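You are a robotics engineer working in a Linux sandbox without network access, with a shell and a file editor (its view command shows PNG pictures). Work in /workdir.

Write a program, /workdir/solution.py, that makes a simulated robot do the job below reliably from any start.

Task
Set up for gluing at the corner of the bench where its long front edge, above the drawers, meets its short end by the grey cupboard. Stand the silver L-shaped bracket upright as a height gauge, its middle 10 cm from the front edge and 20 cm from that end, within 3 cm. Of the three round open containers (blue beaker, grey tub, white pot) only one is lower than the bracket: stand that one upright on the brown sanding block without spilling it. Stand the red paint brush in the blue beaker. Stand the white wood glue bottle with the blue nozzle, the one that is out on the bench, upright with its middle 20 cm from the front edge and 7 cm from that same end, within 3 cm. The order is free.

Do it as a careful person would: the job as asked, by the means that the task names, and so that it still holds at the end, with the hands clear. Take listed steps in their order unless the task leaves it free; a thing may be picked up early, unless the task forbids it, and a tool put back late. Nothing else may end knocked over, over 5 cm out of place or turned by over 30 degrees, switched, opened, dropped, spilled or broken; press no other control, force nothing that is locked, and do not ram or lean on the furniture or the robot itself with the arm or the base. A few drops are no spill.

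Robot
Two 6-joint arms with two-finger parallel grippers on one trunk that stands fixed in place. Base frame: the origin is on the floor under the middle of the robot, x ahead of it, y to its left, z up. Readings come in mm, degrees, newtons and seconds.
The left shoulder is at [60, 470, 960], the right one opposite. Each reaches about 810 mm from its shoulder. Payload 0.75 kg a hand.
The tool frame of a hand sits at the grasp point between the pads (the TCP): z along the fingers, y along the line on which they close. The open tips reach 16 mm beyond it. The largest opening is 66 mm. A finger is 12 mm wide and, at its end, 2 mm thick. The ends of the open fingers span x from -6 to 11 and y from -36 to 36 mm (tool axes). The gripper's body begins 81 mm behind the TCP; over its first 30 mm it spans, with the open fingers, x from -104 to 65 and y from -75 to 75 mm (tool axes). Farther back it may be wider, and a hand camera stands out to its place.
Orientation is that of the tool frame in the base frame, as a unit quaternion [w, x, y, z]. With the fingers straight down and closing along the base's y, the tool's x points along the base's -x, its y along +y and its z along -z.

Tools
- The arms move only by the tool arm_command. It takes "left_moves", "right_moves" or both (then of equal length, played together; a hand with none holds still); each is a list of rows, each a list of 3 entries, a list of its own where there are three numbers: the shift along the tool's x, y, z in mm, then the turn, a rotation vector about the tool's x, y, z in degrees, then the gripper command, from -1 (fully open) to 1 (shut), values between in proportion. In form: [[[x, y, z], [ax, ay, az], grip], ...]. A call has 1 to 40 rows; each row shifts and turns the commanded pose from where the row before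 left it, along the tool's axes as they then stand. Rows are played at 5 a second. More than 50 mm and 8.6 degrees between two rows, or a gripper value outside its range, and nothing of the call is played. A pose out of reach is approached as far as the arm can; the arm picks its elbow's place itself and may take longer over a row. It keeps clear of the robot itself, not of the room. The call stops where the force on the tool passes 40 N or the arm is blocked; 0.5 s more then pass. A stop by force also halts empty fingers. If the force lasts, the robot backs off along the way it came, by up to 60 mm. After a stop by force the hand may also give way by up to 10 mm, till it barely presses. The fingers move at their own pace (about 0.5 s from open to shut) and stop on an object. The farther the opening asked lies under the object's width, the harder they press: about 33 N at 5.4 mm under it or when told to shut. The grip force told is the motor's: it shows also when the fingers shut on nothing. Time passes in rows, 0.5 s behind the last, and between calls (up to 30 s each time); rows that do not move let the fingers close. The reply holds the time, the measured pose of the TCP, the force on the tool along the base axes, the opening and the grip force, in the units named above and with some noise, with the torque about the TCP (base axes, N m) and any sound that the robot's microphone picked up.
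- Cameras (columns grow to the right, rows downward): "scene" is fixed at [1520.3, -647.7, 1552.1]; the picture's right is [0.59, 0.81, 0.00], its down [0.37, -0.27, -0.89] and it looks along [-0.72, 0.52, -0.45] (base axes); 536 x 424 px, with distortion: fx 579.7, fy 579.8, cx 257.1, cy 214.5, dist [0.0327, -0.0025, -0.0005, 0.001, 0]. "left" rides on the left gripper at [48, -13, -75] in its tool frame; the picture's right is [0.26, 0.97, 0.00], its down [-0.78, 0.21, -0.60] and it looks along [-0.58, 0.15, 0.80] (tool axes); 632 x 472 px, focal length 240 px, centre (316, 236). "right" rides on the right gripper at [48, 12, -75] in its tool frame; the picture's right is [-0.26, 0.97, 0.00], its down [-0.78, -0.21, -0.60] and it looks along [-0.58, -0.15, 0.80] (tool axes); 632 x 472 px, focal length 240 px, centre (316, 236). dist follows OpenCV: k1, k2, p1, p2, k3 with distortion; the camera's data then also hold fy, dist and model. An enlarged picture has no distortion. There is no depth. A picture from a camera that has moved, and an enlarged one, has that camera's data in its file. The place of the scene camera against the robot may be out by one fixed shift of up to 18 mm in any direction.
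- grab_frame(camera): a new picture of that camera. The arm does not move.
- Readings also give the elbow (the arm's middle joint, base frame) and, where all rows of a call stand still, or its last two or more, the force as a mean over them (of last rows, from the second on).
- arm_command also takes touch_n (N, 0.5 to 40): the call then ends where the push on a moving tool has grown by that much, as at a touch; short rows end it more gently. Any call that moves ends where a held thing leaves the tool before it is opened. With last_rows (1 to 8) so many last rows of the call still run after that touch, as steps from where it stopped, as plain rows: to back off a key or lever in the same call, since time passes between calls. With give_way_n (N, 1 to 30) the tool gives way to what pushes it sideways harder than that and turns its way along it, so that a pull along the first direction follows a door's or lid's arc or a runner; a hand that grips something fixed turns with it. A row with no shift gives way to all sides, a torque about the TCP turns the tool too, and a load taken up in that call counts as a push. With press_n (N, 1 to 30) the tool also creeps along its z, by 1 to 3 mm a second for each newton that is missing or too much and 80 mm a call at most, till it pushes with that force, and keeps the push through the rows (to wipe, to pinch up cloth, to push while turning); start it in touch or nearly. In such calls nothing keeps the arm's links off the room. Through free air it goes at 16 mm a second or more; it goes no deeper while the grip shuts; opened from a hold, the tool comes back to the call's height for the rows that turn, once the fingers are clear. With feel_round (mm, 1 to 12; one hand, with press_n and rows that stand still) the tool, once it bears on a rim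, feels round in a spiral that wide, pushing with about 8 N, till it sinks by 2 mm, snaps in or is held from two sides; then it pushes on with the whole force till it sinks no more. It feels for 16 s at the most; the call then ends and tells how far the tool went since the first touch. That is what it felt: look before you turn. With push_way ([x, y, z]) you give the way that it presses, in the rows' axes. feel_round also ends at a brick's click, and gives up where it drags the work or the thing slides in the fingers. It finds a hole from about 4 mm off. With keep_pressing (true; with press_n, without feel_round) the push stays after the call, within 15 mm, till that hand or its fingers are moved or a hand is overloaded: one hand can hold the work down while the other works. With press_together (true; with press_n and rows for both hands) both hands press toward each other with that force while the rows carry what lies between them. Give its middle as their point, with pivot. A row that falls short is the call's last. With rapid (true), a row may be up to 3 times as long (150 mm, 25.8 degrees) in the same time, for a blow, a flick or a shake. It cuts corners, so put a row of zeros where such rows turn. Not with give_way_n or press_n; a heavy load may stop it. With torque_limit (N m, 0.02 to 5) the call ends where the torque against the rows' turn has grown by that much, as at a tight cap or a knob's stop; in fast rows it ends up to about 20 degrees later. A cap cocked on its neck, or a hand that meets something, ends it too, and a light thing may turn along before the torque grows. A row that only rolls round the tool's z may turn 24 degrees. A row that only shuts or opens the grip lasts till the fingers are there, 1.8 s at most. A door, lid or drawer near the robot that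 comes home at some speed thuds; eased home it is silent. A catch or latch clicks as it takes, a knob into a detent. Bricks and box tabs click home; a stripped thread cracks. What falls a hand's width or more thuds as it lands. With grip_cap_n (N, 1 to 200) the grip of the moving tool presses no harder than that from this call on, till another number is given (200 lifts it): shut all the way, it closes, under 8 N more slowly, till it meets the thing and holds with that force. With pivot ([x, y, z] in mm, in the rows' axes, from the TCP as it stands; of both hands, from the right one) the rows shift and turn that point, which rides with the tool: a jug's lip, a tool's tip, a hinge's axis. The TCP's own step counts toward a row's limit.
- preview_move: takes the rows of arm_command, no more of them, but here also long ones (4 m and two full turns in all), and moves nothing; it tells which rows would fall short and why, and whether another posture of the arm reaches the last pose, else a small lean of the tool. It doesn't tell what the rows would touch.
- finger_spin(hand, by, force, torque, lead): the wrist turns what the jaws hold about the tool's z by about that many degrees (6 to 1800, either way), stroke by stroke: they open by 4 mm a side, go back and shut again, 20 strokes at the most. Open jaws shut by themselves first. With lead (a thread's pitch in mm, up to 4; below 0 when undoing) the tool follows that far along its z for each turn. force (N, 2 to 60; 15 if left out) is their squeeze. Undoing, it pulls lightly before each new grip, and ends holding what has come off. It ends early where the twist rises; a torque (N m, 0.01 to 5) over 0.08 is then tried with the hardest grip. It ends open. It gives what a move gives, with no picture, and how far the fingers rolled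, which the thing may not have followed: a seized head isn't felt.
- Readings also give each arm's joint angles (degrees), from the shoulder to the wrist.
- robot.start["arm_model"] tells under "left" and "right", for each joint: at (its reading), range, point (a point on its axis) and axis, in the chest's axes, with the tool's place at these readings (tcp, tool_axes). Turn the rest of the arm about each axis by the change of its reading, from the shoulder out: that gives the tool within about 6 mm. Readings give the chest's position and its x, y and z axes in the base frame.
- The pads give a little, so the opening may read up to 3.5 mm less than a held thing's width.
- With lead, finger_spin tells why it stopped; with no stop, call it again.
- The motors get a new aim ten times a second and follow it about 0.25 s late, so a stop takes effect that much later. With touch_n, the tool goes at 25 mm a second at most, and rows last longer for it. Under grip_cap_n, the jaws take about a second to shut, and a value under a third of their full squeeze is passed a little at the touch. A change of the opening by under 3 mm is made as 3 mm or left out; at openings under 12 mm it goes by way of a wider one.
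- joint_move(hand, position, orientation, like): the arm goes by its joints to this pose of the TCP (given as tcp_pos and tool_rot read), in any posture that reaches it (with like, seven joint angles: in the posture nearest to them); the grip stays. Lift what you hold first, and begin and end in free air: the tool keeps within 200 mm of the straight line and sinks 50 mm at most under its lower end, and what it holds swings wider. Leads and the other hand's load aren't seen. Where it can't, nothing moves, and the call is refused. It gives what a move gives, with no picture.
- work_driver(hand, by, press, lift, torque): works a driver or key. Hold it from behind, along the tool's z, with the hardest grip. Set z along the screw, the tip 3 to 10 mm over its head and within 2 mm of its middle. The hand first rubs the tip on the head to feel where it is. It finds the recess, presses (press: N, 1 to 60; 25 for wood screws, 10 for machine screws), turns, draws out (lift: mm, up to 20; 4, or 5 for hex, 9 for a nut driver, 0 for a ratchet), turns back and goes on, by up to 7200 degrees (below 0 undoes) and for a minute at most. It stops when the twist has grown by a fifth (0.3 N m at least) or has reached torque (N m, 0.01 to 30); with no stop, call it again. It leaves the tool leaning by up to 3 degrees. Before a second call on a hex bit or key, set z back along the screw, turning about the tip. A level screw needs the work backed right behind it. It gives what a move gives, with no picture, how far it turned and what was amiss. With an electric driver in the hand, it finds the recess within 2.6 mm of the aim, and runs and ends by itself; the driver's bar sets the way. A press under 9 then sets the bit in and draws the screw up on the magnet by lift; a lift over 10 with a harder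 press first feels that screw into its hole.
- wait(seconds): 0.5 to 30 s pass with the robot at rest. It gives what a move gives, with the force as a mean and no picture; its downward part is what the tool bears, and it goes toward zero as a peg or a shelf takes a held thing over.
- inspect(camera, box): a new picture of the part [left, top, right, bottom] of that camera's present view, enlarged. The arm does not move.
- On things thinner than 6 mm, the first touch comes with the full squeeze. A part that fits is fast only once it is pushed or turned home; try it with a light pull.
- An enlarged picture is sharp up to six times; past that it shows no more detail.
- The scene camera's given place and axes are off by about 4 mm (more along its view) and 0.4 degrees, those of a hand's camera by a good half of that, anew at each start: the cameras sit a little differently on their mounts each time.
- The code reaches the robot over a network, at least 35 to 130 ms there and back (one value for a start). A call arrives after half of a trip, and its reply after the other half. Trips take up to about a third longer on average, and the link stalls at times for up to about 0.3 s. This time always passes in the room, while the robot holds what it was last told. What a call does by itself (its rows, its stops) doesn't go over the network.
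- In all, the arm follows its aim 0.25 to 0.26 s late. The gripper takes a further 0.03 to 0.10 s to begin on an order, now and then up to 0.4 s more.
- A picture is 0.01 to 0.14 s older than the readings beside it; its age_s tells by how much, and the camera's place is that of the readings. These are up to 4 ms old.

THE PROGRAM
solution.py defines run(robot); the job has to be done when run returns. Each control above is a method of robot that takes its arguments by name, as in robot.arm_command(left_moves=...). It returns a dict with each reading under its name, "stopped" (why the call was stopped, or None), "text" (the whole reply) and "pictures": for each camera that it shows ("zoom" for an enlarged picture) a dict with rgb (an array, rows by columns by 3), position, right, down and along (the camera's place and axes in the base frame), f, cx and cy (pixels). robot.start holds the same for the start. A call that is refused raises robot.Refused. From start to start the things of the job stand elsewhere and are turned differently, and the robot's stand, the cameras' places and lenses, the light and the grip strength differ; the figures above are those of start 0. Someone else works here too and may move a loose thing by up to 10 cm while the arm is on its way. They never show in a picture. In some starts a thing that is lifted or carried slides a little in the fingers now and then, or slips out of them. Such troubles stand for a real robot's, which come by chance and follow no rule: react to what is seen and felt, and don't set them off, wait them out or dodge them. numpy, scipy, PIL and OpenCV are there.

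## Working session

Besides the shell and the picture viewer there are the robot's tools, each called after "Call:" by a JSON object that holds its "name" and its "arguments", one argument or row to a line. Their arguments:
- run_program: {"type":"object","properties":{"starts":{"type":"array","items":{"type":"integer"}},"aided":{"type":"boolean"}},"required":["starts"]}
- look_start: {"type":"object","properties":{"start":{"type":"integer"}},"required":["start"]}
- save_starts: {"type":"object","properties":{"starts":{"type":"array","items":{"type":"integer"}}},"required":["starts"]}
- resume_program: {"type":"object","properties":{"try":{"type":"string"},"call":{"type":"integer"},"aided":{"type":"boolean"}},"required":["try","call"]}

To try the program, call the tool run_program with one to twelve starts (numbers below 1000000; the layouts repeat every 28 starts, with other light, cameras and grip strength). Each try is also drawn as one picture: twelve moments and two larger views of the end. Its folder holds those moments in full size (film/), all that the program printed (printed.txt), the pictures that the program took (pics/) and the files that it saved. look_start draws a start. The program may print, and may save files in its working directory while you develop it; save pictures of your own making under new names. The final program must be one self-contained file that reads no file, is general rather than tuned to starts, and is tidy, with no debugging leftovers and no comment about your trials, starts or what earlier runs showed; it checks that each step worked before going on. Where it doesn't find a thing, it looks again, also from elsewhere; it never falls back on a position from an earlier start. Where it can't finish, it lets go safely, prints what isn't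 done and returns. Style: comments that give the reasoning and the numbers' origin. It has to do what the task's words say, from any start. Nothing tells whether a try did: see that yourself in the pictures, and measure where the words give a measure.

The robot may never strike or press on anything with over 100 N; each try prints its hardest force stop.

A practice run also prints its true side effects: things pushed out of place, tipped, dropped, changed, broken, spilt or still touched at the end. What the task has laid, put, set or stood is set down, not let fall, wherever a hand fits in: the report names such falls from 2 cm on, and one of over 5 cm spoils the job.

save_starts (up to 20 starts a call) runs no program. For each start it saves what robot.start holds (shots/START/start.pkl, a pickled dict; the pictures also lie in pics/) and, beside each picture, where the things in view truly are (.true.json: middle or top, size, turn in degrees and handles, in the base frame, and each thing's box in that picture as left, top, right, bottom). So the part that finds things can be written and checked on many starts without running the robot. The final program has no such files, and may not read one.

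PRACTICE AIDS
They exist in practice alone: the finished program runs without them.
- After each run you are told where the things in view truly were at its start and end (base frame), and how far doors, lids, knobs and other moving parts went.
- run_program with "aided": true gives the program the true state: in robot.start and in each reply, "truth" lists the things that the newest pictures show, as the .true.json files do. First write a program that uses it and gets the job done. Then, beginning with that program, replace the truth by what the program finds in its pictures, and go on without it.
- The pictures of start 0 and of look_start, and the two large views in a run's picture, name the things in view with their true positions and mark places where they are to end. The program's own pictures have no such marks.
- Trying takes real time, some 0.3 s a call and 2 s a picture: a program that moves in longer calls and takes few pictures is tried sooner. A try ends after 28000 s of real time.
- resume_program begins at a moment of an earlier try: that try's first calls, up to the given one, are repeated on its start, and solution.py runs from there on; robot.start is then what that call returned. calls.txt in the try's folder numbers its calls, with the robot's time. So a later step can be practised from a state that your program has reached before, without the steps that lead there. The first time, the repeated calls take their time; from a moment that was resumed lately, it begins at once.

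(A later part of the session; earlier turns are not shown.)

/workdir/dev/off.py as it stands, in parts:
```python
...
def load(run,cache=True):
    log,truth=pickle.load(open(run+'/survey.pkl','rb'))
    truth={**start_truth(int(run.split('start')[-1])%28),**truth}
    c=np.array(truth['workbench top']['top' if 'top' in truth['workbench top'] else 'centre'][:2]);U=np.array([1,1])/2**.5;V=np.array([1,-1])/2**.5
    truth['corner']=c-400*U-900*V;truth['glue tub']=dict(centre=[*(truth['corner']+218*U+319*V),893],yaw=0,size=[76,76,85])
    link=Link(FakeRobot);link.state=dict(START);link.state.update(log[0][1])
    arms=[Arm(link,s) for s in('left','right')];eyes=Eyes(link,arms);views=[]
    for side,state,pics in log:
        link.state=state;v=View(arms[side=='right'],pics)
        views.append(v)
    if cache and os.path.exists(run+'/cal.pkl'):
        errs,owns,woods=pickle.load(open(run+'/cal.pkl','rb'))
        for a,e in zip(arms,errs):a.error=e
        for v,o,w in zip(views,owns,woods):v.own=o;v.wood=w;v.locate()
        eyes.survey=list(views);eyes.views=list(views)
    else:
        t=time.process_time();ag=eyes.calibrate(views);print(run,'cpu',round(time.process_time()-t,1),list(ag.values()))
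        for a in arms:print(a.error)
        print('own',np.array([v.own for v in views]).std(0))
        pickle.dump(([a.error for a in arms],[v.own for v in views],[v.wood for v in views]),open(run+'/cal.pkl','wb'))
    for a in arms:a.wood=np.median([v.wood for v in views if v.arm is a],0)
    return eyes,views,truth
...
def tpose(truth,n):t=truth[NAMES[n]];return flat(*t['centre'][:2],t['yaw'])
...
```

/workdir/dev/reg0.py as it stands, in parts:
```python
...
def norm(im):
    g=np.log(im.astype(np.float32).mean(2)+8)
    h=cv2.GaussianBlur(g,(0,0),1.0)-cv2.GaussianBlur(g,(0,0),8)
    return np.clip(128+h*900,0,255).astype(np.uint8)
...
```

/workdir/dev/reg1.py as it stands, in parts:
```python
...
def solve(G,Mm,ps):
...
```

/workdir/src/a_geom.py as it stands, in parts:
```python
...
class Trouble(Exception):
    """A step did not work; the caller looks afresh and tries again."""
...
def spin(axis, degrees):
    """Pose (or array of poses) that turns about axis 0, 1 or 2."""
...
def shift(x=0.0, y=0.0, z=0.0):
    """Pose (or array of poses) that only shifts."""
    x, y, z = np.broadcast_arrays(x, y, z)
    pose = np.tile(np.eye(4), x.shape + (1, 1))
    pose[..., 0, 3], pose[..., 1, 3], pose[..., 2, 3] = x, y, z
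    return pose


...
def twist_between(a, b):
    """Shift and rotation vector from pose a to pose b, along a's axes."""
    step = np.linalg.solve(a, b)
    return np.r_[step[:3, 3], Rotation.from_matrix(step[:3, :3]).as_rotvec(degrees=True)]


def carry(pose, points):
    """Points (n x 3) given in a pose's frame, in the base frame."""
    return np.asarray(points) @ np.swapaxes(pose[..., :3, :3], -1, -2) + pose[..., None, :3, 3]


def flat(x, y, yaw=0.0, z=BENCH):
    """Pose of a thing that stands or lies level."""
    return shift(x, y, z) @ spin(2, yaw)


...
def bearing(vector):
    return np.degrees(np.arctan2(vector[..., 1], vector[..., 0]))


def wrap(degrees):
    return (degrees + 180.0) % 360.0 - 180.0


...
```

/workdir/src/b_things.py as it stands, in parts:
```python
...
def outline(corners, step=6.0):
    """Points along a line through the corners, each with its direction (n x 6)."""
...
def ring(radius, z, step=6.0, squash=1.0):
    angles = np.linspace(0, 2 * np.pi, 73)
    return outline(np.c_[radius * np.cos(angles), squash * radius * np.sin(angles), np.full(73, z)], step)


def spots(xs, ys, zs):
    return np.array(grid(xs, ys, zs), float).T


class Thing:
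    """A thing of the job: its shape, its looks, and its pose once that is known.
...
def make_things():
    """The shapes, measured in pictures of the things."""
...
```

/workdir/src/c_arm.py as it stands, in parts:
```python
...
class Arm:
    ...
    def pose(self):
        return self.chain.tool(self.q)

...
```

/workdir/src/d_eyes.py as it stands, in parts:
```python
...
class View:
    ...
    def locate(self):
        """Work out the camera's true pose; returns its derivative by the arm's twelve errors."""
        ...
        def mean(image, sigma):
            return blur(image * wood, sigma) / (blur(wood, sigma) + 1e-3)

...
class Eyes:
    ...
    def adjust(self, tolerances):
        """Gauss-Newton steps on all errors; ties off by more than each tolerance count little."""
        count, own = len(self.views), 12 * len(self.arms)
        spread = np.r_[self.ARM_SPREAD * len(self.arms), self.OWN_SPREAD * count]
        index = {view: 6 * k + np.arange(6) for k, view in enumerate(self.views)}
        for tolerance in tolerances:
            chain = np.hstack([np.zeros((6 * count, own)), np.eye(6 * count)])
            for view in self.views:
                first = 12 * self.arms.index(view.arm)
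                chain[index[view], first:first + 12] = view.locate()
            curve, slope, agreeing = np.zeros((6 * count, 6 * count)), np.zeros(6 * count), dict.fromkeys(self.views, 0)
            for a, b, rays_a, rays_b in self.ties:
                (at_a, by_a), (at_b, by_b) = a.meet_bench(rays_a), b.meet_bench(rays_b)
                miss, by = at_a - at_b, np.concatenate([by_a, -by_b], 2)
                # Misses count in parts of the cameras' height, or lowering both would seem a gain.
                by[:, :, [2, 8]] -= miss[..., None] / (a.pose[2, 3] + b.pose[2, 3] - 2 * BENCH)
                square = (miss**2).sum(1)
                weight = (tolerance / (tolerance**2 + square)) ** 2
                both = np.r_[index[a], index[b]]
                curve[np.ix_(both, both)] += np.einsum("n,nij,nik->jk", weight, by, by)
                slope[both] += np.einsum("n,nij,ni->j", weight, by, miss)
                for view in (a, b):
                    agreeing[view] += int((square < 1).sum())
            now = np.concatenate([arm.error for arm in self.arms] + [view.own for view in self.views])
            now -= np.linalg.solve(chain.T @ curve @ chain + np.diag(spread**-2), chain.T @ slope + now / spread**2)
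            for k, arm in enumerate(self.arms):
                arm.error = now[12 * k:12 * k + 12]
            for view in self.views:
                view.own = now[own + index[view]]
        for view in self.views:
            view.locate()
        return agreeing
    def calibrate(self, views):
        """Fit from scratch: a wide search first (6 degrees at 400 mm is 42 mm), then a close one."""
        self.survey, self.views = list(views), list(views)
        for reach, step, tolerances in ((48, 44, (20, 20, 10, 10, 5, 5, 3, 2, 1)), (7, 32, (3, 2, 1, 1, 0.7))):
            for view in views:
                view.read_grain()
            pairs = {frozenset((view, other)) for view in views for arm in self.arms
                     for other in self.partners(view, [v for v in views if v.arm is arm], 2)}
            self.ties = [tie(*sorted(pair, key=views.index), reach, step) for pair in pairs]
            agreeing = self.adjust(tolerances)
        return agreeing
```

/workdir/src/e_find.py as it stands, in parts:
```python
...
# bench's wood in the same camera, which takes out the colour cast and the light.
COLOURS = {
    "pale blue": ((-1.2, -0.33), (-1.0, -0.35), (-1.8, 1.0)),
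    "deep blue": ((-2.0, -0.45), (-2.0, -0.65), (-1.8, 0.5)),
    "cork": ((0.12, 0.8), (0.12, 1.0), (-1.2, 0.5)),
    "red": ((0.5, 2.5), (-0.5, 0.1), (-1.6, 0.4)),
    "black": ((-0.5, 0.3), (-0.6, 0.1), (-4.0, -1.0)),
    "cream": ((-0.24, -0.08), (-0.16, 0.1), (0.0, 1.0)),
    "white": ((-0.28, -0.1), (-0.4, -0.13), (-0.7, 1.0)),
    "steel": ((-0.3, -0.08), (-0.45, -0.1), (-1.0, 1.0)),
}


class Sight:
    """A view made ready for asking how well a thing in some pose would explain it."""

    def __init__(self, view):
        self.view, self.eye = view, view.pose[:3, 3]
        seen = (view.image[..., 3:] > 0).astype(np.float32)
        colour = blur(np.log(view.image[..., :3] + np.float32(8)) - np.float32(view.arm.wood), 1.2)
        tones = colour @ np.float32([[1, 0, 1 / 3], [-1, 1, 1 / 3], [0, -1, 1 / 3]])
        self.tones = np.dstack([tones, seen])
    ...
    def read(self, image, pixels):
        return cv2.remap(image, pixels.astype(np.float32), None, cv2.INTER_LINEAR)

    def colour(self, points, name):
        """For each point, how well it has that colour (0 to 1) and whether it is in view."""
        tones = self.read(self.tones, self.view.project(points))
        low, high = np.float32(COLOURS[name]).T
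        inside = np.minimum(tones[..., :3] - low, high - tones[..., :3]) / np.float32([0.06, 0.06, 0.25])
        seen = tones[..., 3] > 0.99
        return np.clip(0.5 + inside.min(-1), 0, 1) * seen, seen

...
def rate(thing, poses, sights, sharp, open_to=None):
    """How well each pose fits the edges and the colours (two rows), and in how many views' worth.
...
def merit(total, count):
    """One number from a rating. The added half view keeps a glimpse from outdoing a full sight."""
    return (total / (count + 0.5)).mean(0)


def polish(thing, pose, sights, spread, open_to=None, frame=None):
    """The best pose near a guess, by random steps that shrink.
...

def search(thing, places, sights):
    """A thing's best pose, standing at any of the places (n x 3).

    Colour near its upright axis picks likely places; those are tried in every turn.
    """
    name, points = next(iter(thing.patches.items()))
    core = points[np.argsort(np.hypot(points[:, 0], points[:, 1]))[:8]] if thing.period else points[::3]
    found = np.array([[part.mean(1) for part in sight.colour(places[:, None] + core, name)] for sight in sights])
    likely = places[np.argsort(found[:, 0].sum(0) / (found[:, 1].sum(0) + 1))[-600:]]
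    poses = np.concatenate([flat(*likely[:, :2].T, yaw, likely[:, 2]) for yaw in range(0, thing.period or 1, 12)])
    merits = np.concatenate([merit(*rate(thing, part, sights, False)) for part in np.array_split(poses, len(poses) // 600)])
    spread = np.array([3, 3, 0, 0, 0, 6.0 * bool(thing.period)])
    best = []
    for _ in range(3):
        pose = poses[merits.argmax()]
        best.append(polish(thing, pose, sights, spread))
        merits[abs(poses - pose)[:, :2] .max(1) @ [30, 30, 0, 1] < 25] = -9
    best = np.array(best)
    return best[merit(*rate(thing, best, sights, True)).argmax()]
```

```bash
cd /workdir && df -h . | tail -1; du -sh runs; head -12 runs/009_start0/calls.txt | cut -c1-150; cat runs/009_start0/pics/00[6-9]_left.json | head -c 500; python3 - <<'EOF'
import re
s=open('/workdir/src/e_find.py').read()
a=s.index("COLOURS = {");b=s.index("class Sight")
s=s[:a]+'''COLOURS = {
    "pale blue": ((-0.6, -0.22), (-0.6, -0.2), (-1.2, 0.5)),
    "deep blue": ((-1.5, -0.36), (-1.5, -0.55), (-1.5, 0.3)),
    "cork": ((0.06, 0.4), (0.11, 0.6), (-1.0, 0.4)),
    "red": ((0.35, 2.0), (-0.35, 0.12), (-1.5, 0.4)),
    "black": ((-0.3, 0.3), (-0.4, 0.25), (-4.0, -0.85)),
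    "cream": ((-0.18, -0.06), (-0.14, 0.05), (0.05, 0.9)),
    "white": ((-0.25, -0.07), (-0.34, -0.1), (-0.7, 1.0)),
    "steel": ((-0.27, -0.04), (-0.33, -0.05), (-0.8, 1.0)),
    "wood": ((-0.07, 0.08), (-0.09, 0.1), (-0.6, 0.5)),
}


'''+s[b:s.index("def search(")]+'''def search(thing, places, sights, stance=np.eye(4)):
    """A thing's best pose at any of the places (n x 3), resting in the given stance.

    The colour near the stance's upright axis picks likely places; those are tried in every turn.
    """
    name, points = next(iter(thing.patches.items()))
    points = carry(stance, points)
    core = points[np.argsort(np.hypot(points[:, 0], points[:, 1]))[:8]] if thing.period else points[::3]
    found = np.array([[part.mean(1) for part in sight.colour(places[:, None] + core, name)] for sight in sights])
    likely = places[np.argsort(found[:, 0].sum(0) / (found[:, 1].sum(0) + 1))[-1500:]]
    period = thing.period if stance[2, 2] == 1 else 360
    spread = np.array([3, 3, 0, 0, 0, 6.0 * bool(period)])
    frames = np.array([flat(*likely[:, :2].T, yaw, likely[:, 2]) for yaw in range(0, period or 1, 12)])
    merits = np.array([merit(*rate(thing, turned @ stance, sights, False)) for turned in frames])
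    best = []
    for _ in range(4):  # the rough rating may rank a near miss first
        frame = frames[np.unravel_index(merits.argmax(), merits.shape)]
        best.append(polish(thing, frame @ stance, sights, spread, frame=frame))
        merits[abs(frames - frame)[..., :2, :].max(-2) @ [30, 30, 0, 1] < 25] = -9
    return max(best, key=lambda pose: merit(*rate(thing, pose[None], sights, True))[0])


def find_corner(sights):
    """The bench's corner as a pose: x runs along the front edge, y along the end.

    The robot faces the corner, with the drawers to its right. Each edge is the clearest
    straight line at the bench's height with wood on its inner side.
    """
    lines = []
    for side in (-1, 1):
        edge = Thing("edge", 360, [], [outline([(-200, 0, 0), (250, 0, 0)], 8)],
                     {"wood": [spots(np.arange(-200, 250, 30), [-8 * side, -25 * side], [0])]})
        rough = []
        for heading in side * np.arange(20, 70, 1.5):
            poses = flat(500, 0, heading) @ shift(0, side * np.arange(0, 330, 3.0))
            rough += zip(merit(*rate(edge, poses, sights, False)), poses)
        lines.append(polish(edge, max(rough, key=lambda pair: pair[0])[1], sights, np.array([0, 3, 0, 0, 0, 0.8])))
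    front, end = lines
    skew = wrap(bearing(end[:3, 0]) - bearing(front[:3, 0]) - 90)
    if abs(skew) > 2.5:
        raise Trouble("the bench's corner was not found")
    along = np.linalg.solve(np.c_[front[:2, 0], -end[:2, 0]], end[:2, 3] - front[:2, 3])[0]
    return front @ shift(along) @ spin(2, skew / 2)
'''
open('/workdir/src/e_find.py','w').write(s)
EOF
cat > dev/f2.py <<'EOF'
exec(open('/workdir/dev/off.py').read().split("if __name__")[0])
for run in sys.argv[1:]:
    eyes,views,truth=load(run);sights=[Sight(v) for v in views];fit=pickle.load(open(run+'/fit.pkl','rb'));t0=time.time();out=[]
    B=find_corner(sights);t1=time.time()
    # bench coordinates of things vs truth
    Bt=flat(*truth['corner'],-45);e=np.mean([np.linalg.solve(B,fit[n])[:2,3]-np.linalg.solve(Bt,tpose(truth,n))[:2,3] for n in('pot','block','bracket','beaker')],0)
    places=carry(B,spots(np.arange(0,650,5),np.arange(0,520,5),[0]))
    for t in make_things():
        P=search(t,places,sights);tot,cnt=rate(t,P[None],sights,True);d=twist_between(fit[t.name],P)
        out.append('%s %.2f/%.2f %.0f %+.0f|'%(t.name[:3],*(tot/(cnt+1e-9))[:,0],np.linalg.norm(d[:3]),(d[5]+t.period/2)%t.period-t.period/2 if t.period else 0))
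    print(run[9:],e.round(1),'%.1f'%bearing(B[:3,0]),' '.join(out),'%.1f %.1f'%(t1-t0,time.time()-t1))
EOF
export OMP_NUM_THREADS=1 OPENBLAS_NUM_THREADS=1
(python3 dev/f2.py runs/009_start{0,2,3,4,5,6} > /tmp/a.txt 2>&1 & python3 dev/f2.py runs/009_start{7,8,9,10,11,12} > /tmp/b.txt 2>&1; wait); cat /tmp/a.txt /tmp/b.txt
```

```text
/dev/vda        252G  3.2G   78G   4% /
1.7G	runs
1 2.8 s arm_command
2 6.6 s arm_command
3 7.3 s arm_command
4 11.3 s arm_command
5 12.1 s arm_command
6 12.9 s arm_command
7 13.0 s grab_frame
8 13.0 s inspect
9 13.1 s inspect
10 13.2 s inspect
11 18.0 s arm_command
12 18.8 s arm_command
{"position": [375.6, 198.8, 1146.2], "right": [0.424, 0.9047, -0.0421], "down": [0.6393, -0.266, 0.7215], "along": [0.6415, -0.3328, -0.6911], "f": 240.0, "cx": 316.0, "cy": 236.0, "age_s": 0.029}start0 [ -0.2 -60.7] -45.1 bea 0.82/0.82 1 +0| blo 0.18/0.56 21 +9| bot 0.30/0.78 2 +5| tub 0.85/0.90 0 +0| bru 0.75/0.89 0 -0| pot 0.75/0.94 0 +0| bra 0.20/0.99 326 +106| 0.8 12.2
start2 [-2.1 -0.1] -44.4 bea 0.80/0.86 2 +0| blo 0.55/0.89 1 +0| bot 0.31/0.90 0 +2| tub 0.85/0.89 0 +0| bru 0.80/0.92 0 -0| pot 0.73/0.95 0 +0| bra 0.63/0.84 0 +0| 0.8 13.3
start3 [-2.8 -2.4] -45.5 bea 0.84/0.81 1 +0| blo 0.48/0.81 2 +1| bot 0.42/0.35 126 +23| tub 0.86/0.93 0 +0| bru 0.74/0.81 0 +0| pot 0.70/0.90 1 +0| bra 0.21/0.99 409 -132| 1.1 15.3
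start4 [-1.4  0.8] -45.3 bea 0.84/0.84 0 +0| blo 0.57/0.88 3 -0| bot 0.38/0.81 0 +15| tub 0.86/0.85 0 +0| bru 0.84/0.90 0 -0| pot 0.75/0.97 0 +0| bra 0.25/1.00 472 +15| 1.1 15.4
start5 [-2.1 -0.8] -45.1 bea 0.82/0.85 0 +0| blo 0.47/0.88 1 +0| bot 0.21/0.88 2 -13| tub 0.81/0.88 0 +0| bru 0.72/0.80 0 -0| pot 0.75/0.96 0 +0| bra 0.36/0.92 191 -153| 1.0 15.1
start6 [-0.6  0.2] -45.5 bea 0.83/0.77 0 +0| blo 0.42/0.86 0 -0| bot 0.40/0.74 0 +4| tub 0.82/0.91 0 +0| bru 0.76/0.89 1 +0| pot 0.72/0.94 0 +0| bra 0.72/0.95 0 +0| 1.1 15.4
start7 [-1.6 -0.4] -45.4 bea 0.89/0.71 0 +0| blo 0.52/0.90 1 -1| bot 0.48/0.70 0 +13| tub 0.86/0.85 0 +0| bru 0.84/0.96 0 -0| pot 0.76/0.92 0 +0| bra 0.23/0.99 428 +19| 0.9 12.6
start8 [-1.6 -0.3] -45.1 bea 0.79/0.83 2 +0| blo 0.51/0.87 1 -0| bot 0.19/0.87 2 +10| tub 0.86/0.92 0 +0| bru 0.82/0.92 0 +0| pot 0.75/0.92 1 +0| bra 0.75/0.88 0 -0| 0.8 13.5
start9 [0.4 2. ] -45.0 bea 0.82/0.87 2 +0| blo 0.40/0.84 2 -1| bot 0.18/0.26 177 -28| tub 0.82/0.92 1 +0| bru 0.77/0.91 0 +0| pot 0.73/0.96 0 +0| bra 0.57/0.71 0 +0| 1.0 15.4
start10 [-2.1  1.2] -45.4 bea 0.83/0.78 1 +0| blo 0.39/0.81 1 +1| bot 0.39/0.80 0 -11| tub 0.83/0.86 0 +0| bru 0.82/0.94 0 -0| pot 0.74/0.95 0 +0| bra 0.29/0.97 315 -98| 1.1 15.2
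start11 [-0.5  2.7] -45.8 bea 0.88/0.88 1 +0| blo 0.53/0.88 0 -0| bot 0.62/0.85 0 +7| tub 0.84/0.97 0 +0| bru 0.77/0.94 1 -0| pot 0.68/0.85 0 +0| bra 0.73/0.85 0 -0| 1.0 15.4
start12 [-1.6 -1.9] -45.1 bea 0.82/0.77 1 +0| blo 0.40/0.85 1 +1| bot 0.10/0.38 234 -15| tub 0.84/0.88 0 +0| bru 0.79/0.95 0 +0| pot 0.73/0.94 0 +0| bra 0.70/0.91 0 -0| 1.0 15.6
```

```bash
cd /workdir && python3 - <<'EOF'
s=open('/workdir/src/e_find.py').read()
s=s.replace('''    """One number from a rating. The added half view keeps a glimpse from outdoing a full sight."""
    return (total / (count + 0.5)).mean(0)
''','''    """One number from a rating: edges and colours must both fit.

    The added part of a view keeps a lucky glimpse from outdoing a full sight.
    """
    edges, colours = total / (count + 0.3)
    return (edges + 0.15) * (colours + 0.05)
''')
s=s.replace('''    found = np.array([[part.mean(1) for part in sight.colour(places[:, None] + core, name)] for sight in sights])
    likely = places[np.argsort(found[:, 0].sum(0) / (found[:, 1].sum(0) + 1))[-1500:]]
''','''    shares = []
    for probes in (core, ring(70, core[:, 2].mean(), 55)[:, :3]):
        found = np.mean([sight.colour(places[:, None] + probes, name) for sight in sights], axis=(0, 3))
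        shares.append(found[0] / (found[1] + 0.1))
    likely = places[np.argsort(shares[0] - 0.6 * shares[1])[-600:]]
''').replace('''    The colour near the stance's upright axis picks likely places; those are tried in every turn.
''','''    Likely places have its colour at the stance's upright axis, but not all round, as a white
    board would. Those are tried in every turn.
''')
a=s.index("def find_corner")
s=s[:a]+'''def find_corner(sights, wood):
    """The bench's corner as a pose: x runs along the front edge, y along the end.

    The robot faces the corner, with the drawers to its right. Each edge is the clearest
    straight line at the bench's height just outside the spots known to be its wood.
    """
    lines = []
    for side in (-1, 1):
        edge = Thing("edge", 360, [], [outline([(-200, 0, 0), (250, 0, 0)], 8)],
                     {"wood": [spots(np.arange(-200, 250, 30), [-8 * side, -25 * side], [0])]})
        rough = []
        for heading in side * np.arange(15, 75, 1.0):
            frame = flat(550, 0, heading)
            last = np.percentile(side * (wood - frame[:2, 3]) @ frame[:2, 1], 99.5)
            poses = frame @ shift(0, side * (last + np.arange(-6, 60, 2.5)))
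            rough += zip(merit(*rate(edge, poses, sights, False)), poses)
        lines.append(polish(edge, max(rough, key=lambda pair: pair[0])[1], sights, np.array([0, 3, 0, 0, 0, 0.8])))
'''+s[s.index("    front, end = lines"):]
open('/workdir/src/e_find.py','w').write(s)
s=open('/workdir/src/d_eyes.py').read()
s=s.replace('''            curve, slope, agreeing = np.zeros((6 * count, 6 * count)), np.zeros(6 * count), dict.fromkeys(self.views, 0)
''','''            curve, slope, agreed = np.zeros((6 * count, 6 * count)), np.zeros(6 * count), []
''').replace('''                for view in (a, b):
                    agreeing[view] += int((square < 1).sum())
''','''                agreed.append(at_a[square < 1])
''').replace('''            view.locate()
        return agreeing
''','''            view.locate()
        return np.vstack(agreed)
''').replace('''            agreeing = self.adjust(tolerances)
        return agreeing
''','''            self.wood = self.adjust(tolerances)
        for arm in self.arms:
            arm.wood = np.median([view.wood for view in views if view.arm is arm], axis=0)
''')
open('/workdir/src/d_eyes.py','w').write(s)
s=open('/workdir/dev/off.py').read()
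s=s.replace("errs,owns,woods=pickle","errs,owns,woods,eyes.wood=pickle").replace("[v.wood for v in views]),open","[v.wood for v in views],eyes.wood),open").replace("list(ag.values()))","len(eyes.wood))").replace("        for a in arms:print(a.error)\n        print('own',np.array([v.own for v in views]).std(0))\n","")
open('/workdir/dev/off.py','w').write(s)
EOF
rm runs/*/cal.pkl; sed -i 's/find_corner(sights)/find_corner(sights,eyes.wood)/' dev/f2.py
export OMP_NUM_THREADS=1 OPENBLAS_NUM_THREADS=1
(python3 dev/f2.py runs/009_start{0,2,3,4,5,6} > /tmp/a.txt 2>&1 & python3 dev/f2.py runs/009_start{7,8,9,10,11,12} > /tmp/b.txt 2>&1; wait); cat /tmp/a.txt /tmp/b.txt | grep -v cpu
```

```text
start0 [-1.1  0.7] -45.3 bea 0.82/0.82 1 +0| blo 0.45/0.82 1 -0| bot 0.31/0.77 2 +5| tub 0.85/0.90 0 +0| bru 0.75/0.89 0 -0| pot 0.75/0.94 0 +0| bra 0.52/0.69 0 +0| 0.7 9.3
start2 [-2.  -0.2] -44.5 bea 0.80/0.86 2 +0| blo 0.55/0.89 1 +0| bot 0.31/0.89 0 +1| tub 0.85/0.89 1 +0| bru 0.80/0.92 0 -0| pot 0.73/0.95 0 +0| bra 0.63/0.84 0 +0| 0.7 9.5
start3 [-2.7 -2.4] -45.5 bea 0.83/0.83 2 +0| blo 0.48/0.81 2 +1| bot 0.42/0.34 126 +23| tub 0.85/0.93 0 +0| bru 0.74/0.81 0 +0| pot 0.70/0.90 1 +0| bra 0.70/0.88 0 +0| 0.7 9.3
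start4 [-1.2  0.9] -45.3 bea 0.84/0.84 0 +0| blo 0.57/0.88 3 -0| bot 0.37/0.81 0 +14| tub 0.86/0.85 0 +0| bru 0.84/0.91 0 -0| pot 0.75/0.97 0 +0| bra 0.59/0.82 0 +0| 0.6 9.2
start5 [-2.1 -0.8] -45.1 bea 0.82/0.85 0 +0| blo 0.48/0.87 1 +1| bot 0.29/0.34 121 +12| tub 0.81/0.88 0 +0| bru 0.72/0.80 0 -0| pot 0.75/0.96 0 +0| bra 0.71/0.80 0 -0| 0.7 9.2
start6 [-0.7  0.2] -45.5 bea 0.78/0.81 2 +0| blo 0.42/0.85 0 -0| bot 0.40/0.75 1 +2| tub 0.82/0.91 0 +0| bru 0.76/0.89 1 +0| pot 0.72/0.94 0 +0| bra 0.72/0.95 0 -0| 0.6 9.0
start7 [-1.9 -0.8] -45.4 bea 0.89/0.71 0 +0| blo 0.52/0.90 1 -1| bot 0.48/0.70 0 +13| tub 0.86/0.85 0 +0| bru 0.84/0.96 0 -0| pot 0.76/0.92 0 +0| bra 0.64/0.80 0 +0| 0.7 9.2
start8 [-1.  -0.1] -45.2 bea 0.79/0.84 2 +0| blo 0.51/0.87 1 -0| bot 0.25/0.36 31 -16| tub 0.86/0.92 0 +0| bru 0.83/0.92 0 +0| pot 0.75/0.92 1 +0| bra 0.75/0.88 0 +0| 0.7 9.4
start9 [0.5 2.1] -45.0 bea 0.82/0.86 2 +0| blo 0.40/0.83 2 -1| bot 0.18/0.25 176 -5| tub 0.83/0.91 0 +0| bru 0.77/0.91 0 +0| pot 0.73/0.96 0 +0| bra 0.57/0.71 0 +0| 0.7 9.0
start10 [-2.   1.7] -45.4 bea 0.82/0.79 1 +0| blo 0.41/0.80 1 +1| bot 0.41/0.77 0 -40| tub 0.84/0.85 0 +0| bru 0.82/0.94 0 -0| pot 0.74/0.95 0 +0| bra 0.58/0.65 0 +0| 0.6 9.1
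start11 [-0.3  2.7] -45.9 bea 0.88/0.88 1 +0| blo 0.54/0.88 0 -0| bot 0.62/0.85 0 +7| tub 0.84/0.97 0 +0| bru 0.77/0.94 1 -0| pot 0.68/0.85 0 +0| bra 0.73/0.86 0 -0| 0.6 9.4
start12 [-1.6 -2.2] -45.1 bea 0.78/0.80 2 +0| blo 0.40/0.85 1 +1| bot 0.11/0.39 229 -55| tub 0.84/0.88 0 +0| bru 0.79/0.95 0 +0| pot 0.73/0.94 0 +0| bra 0.70/0.91 0 +0| 0.6 9.1
```

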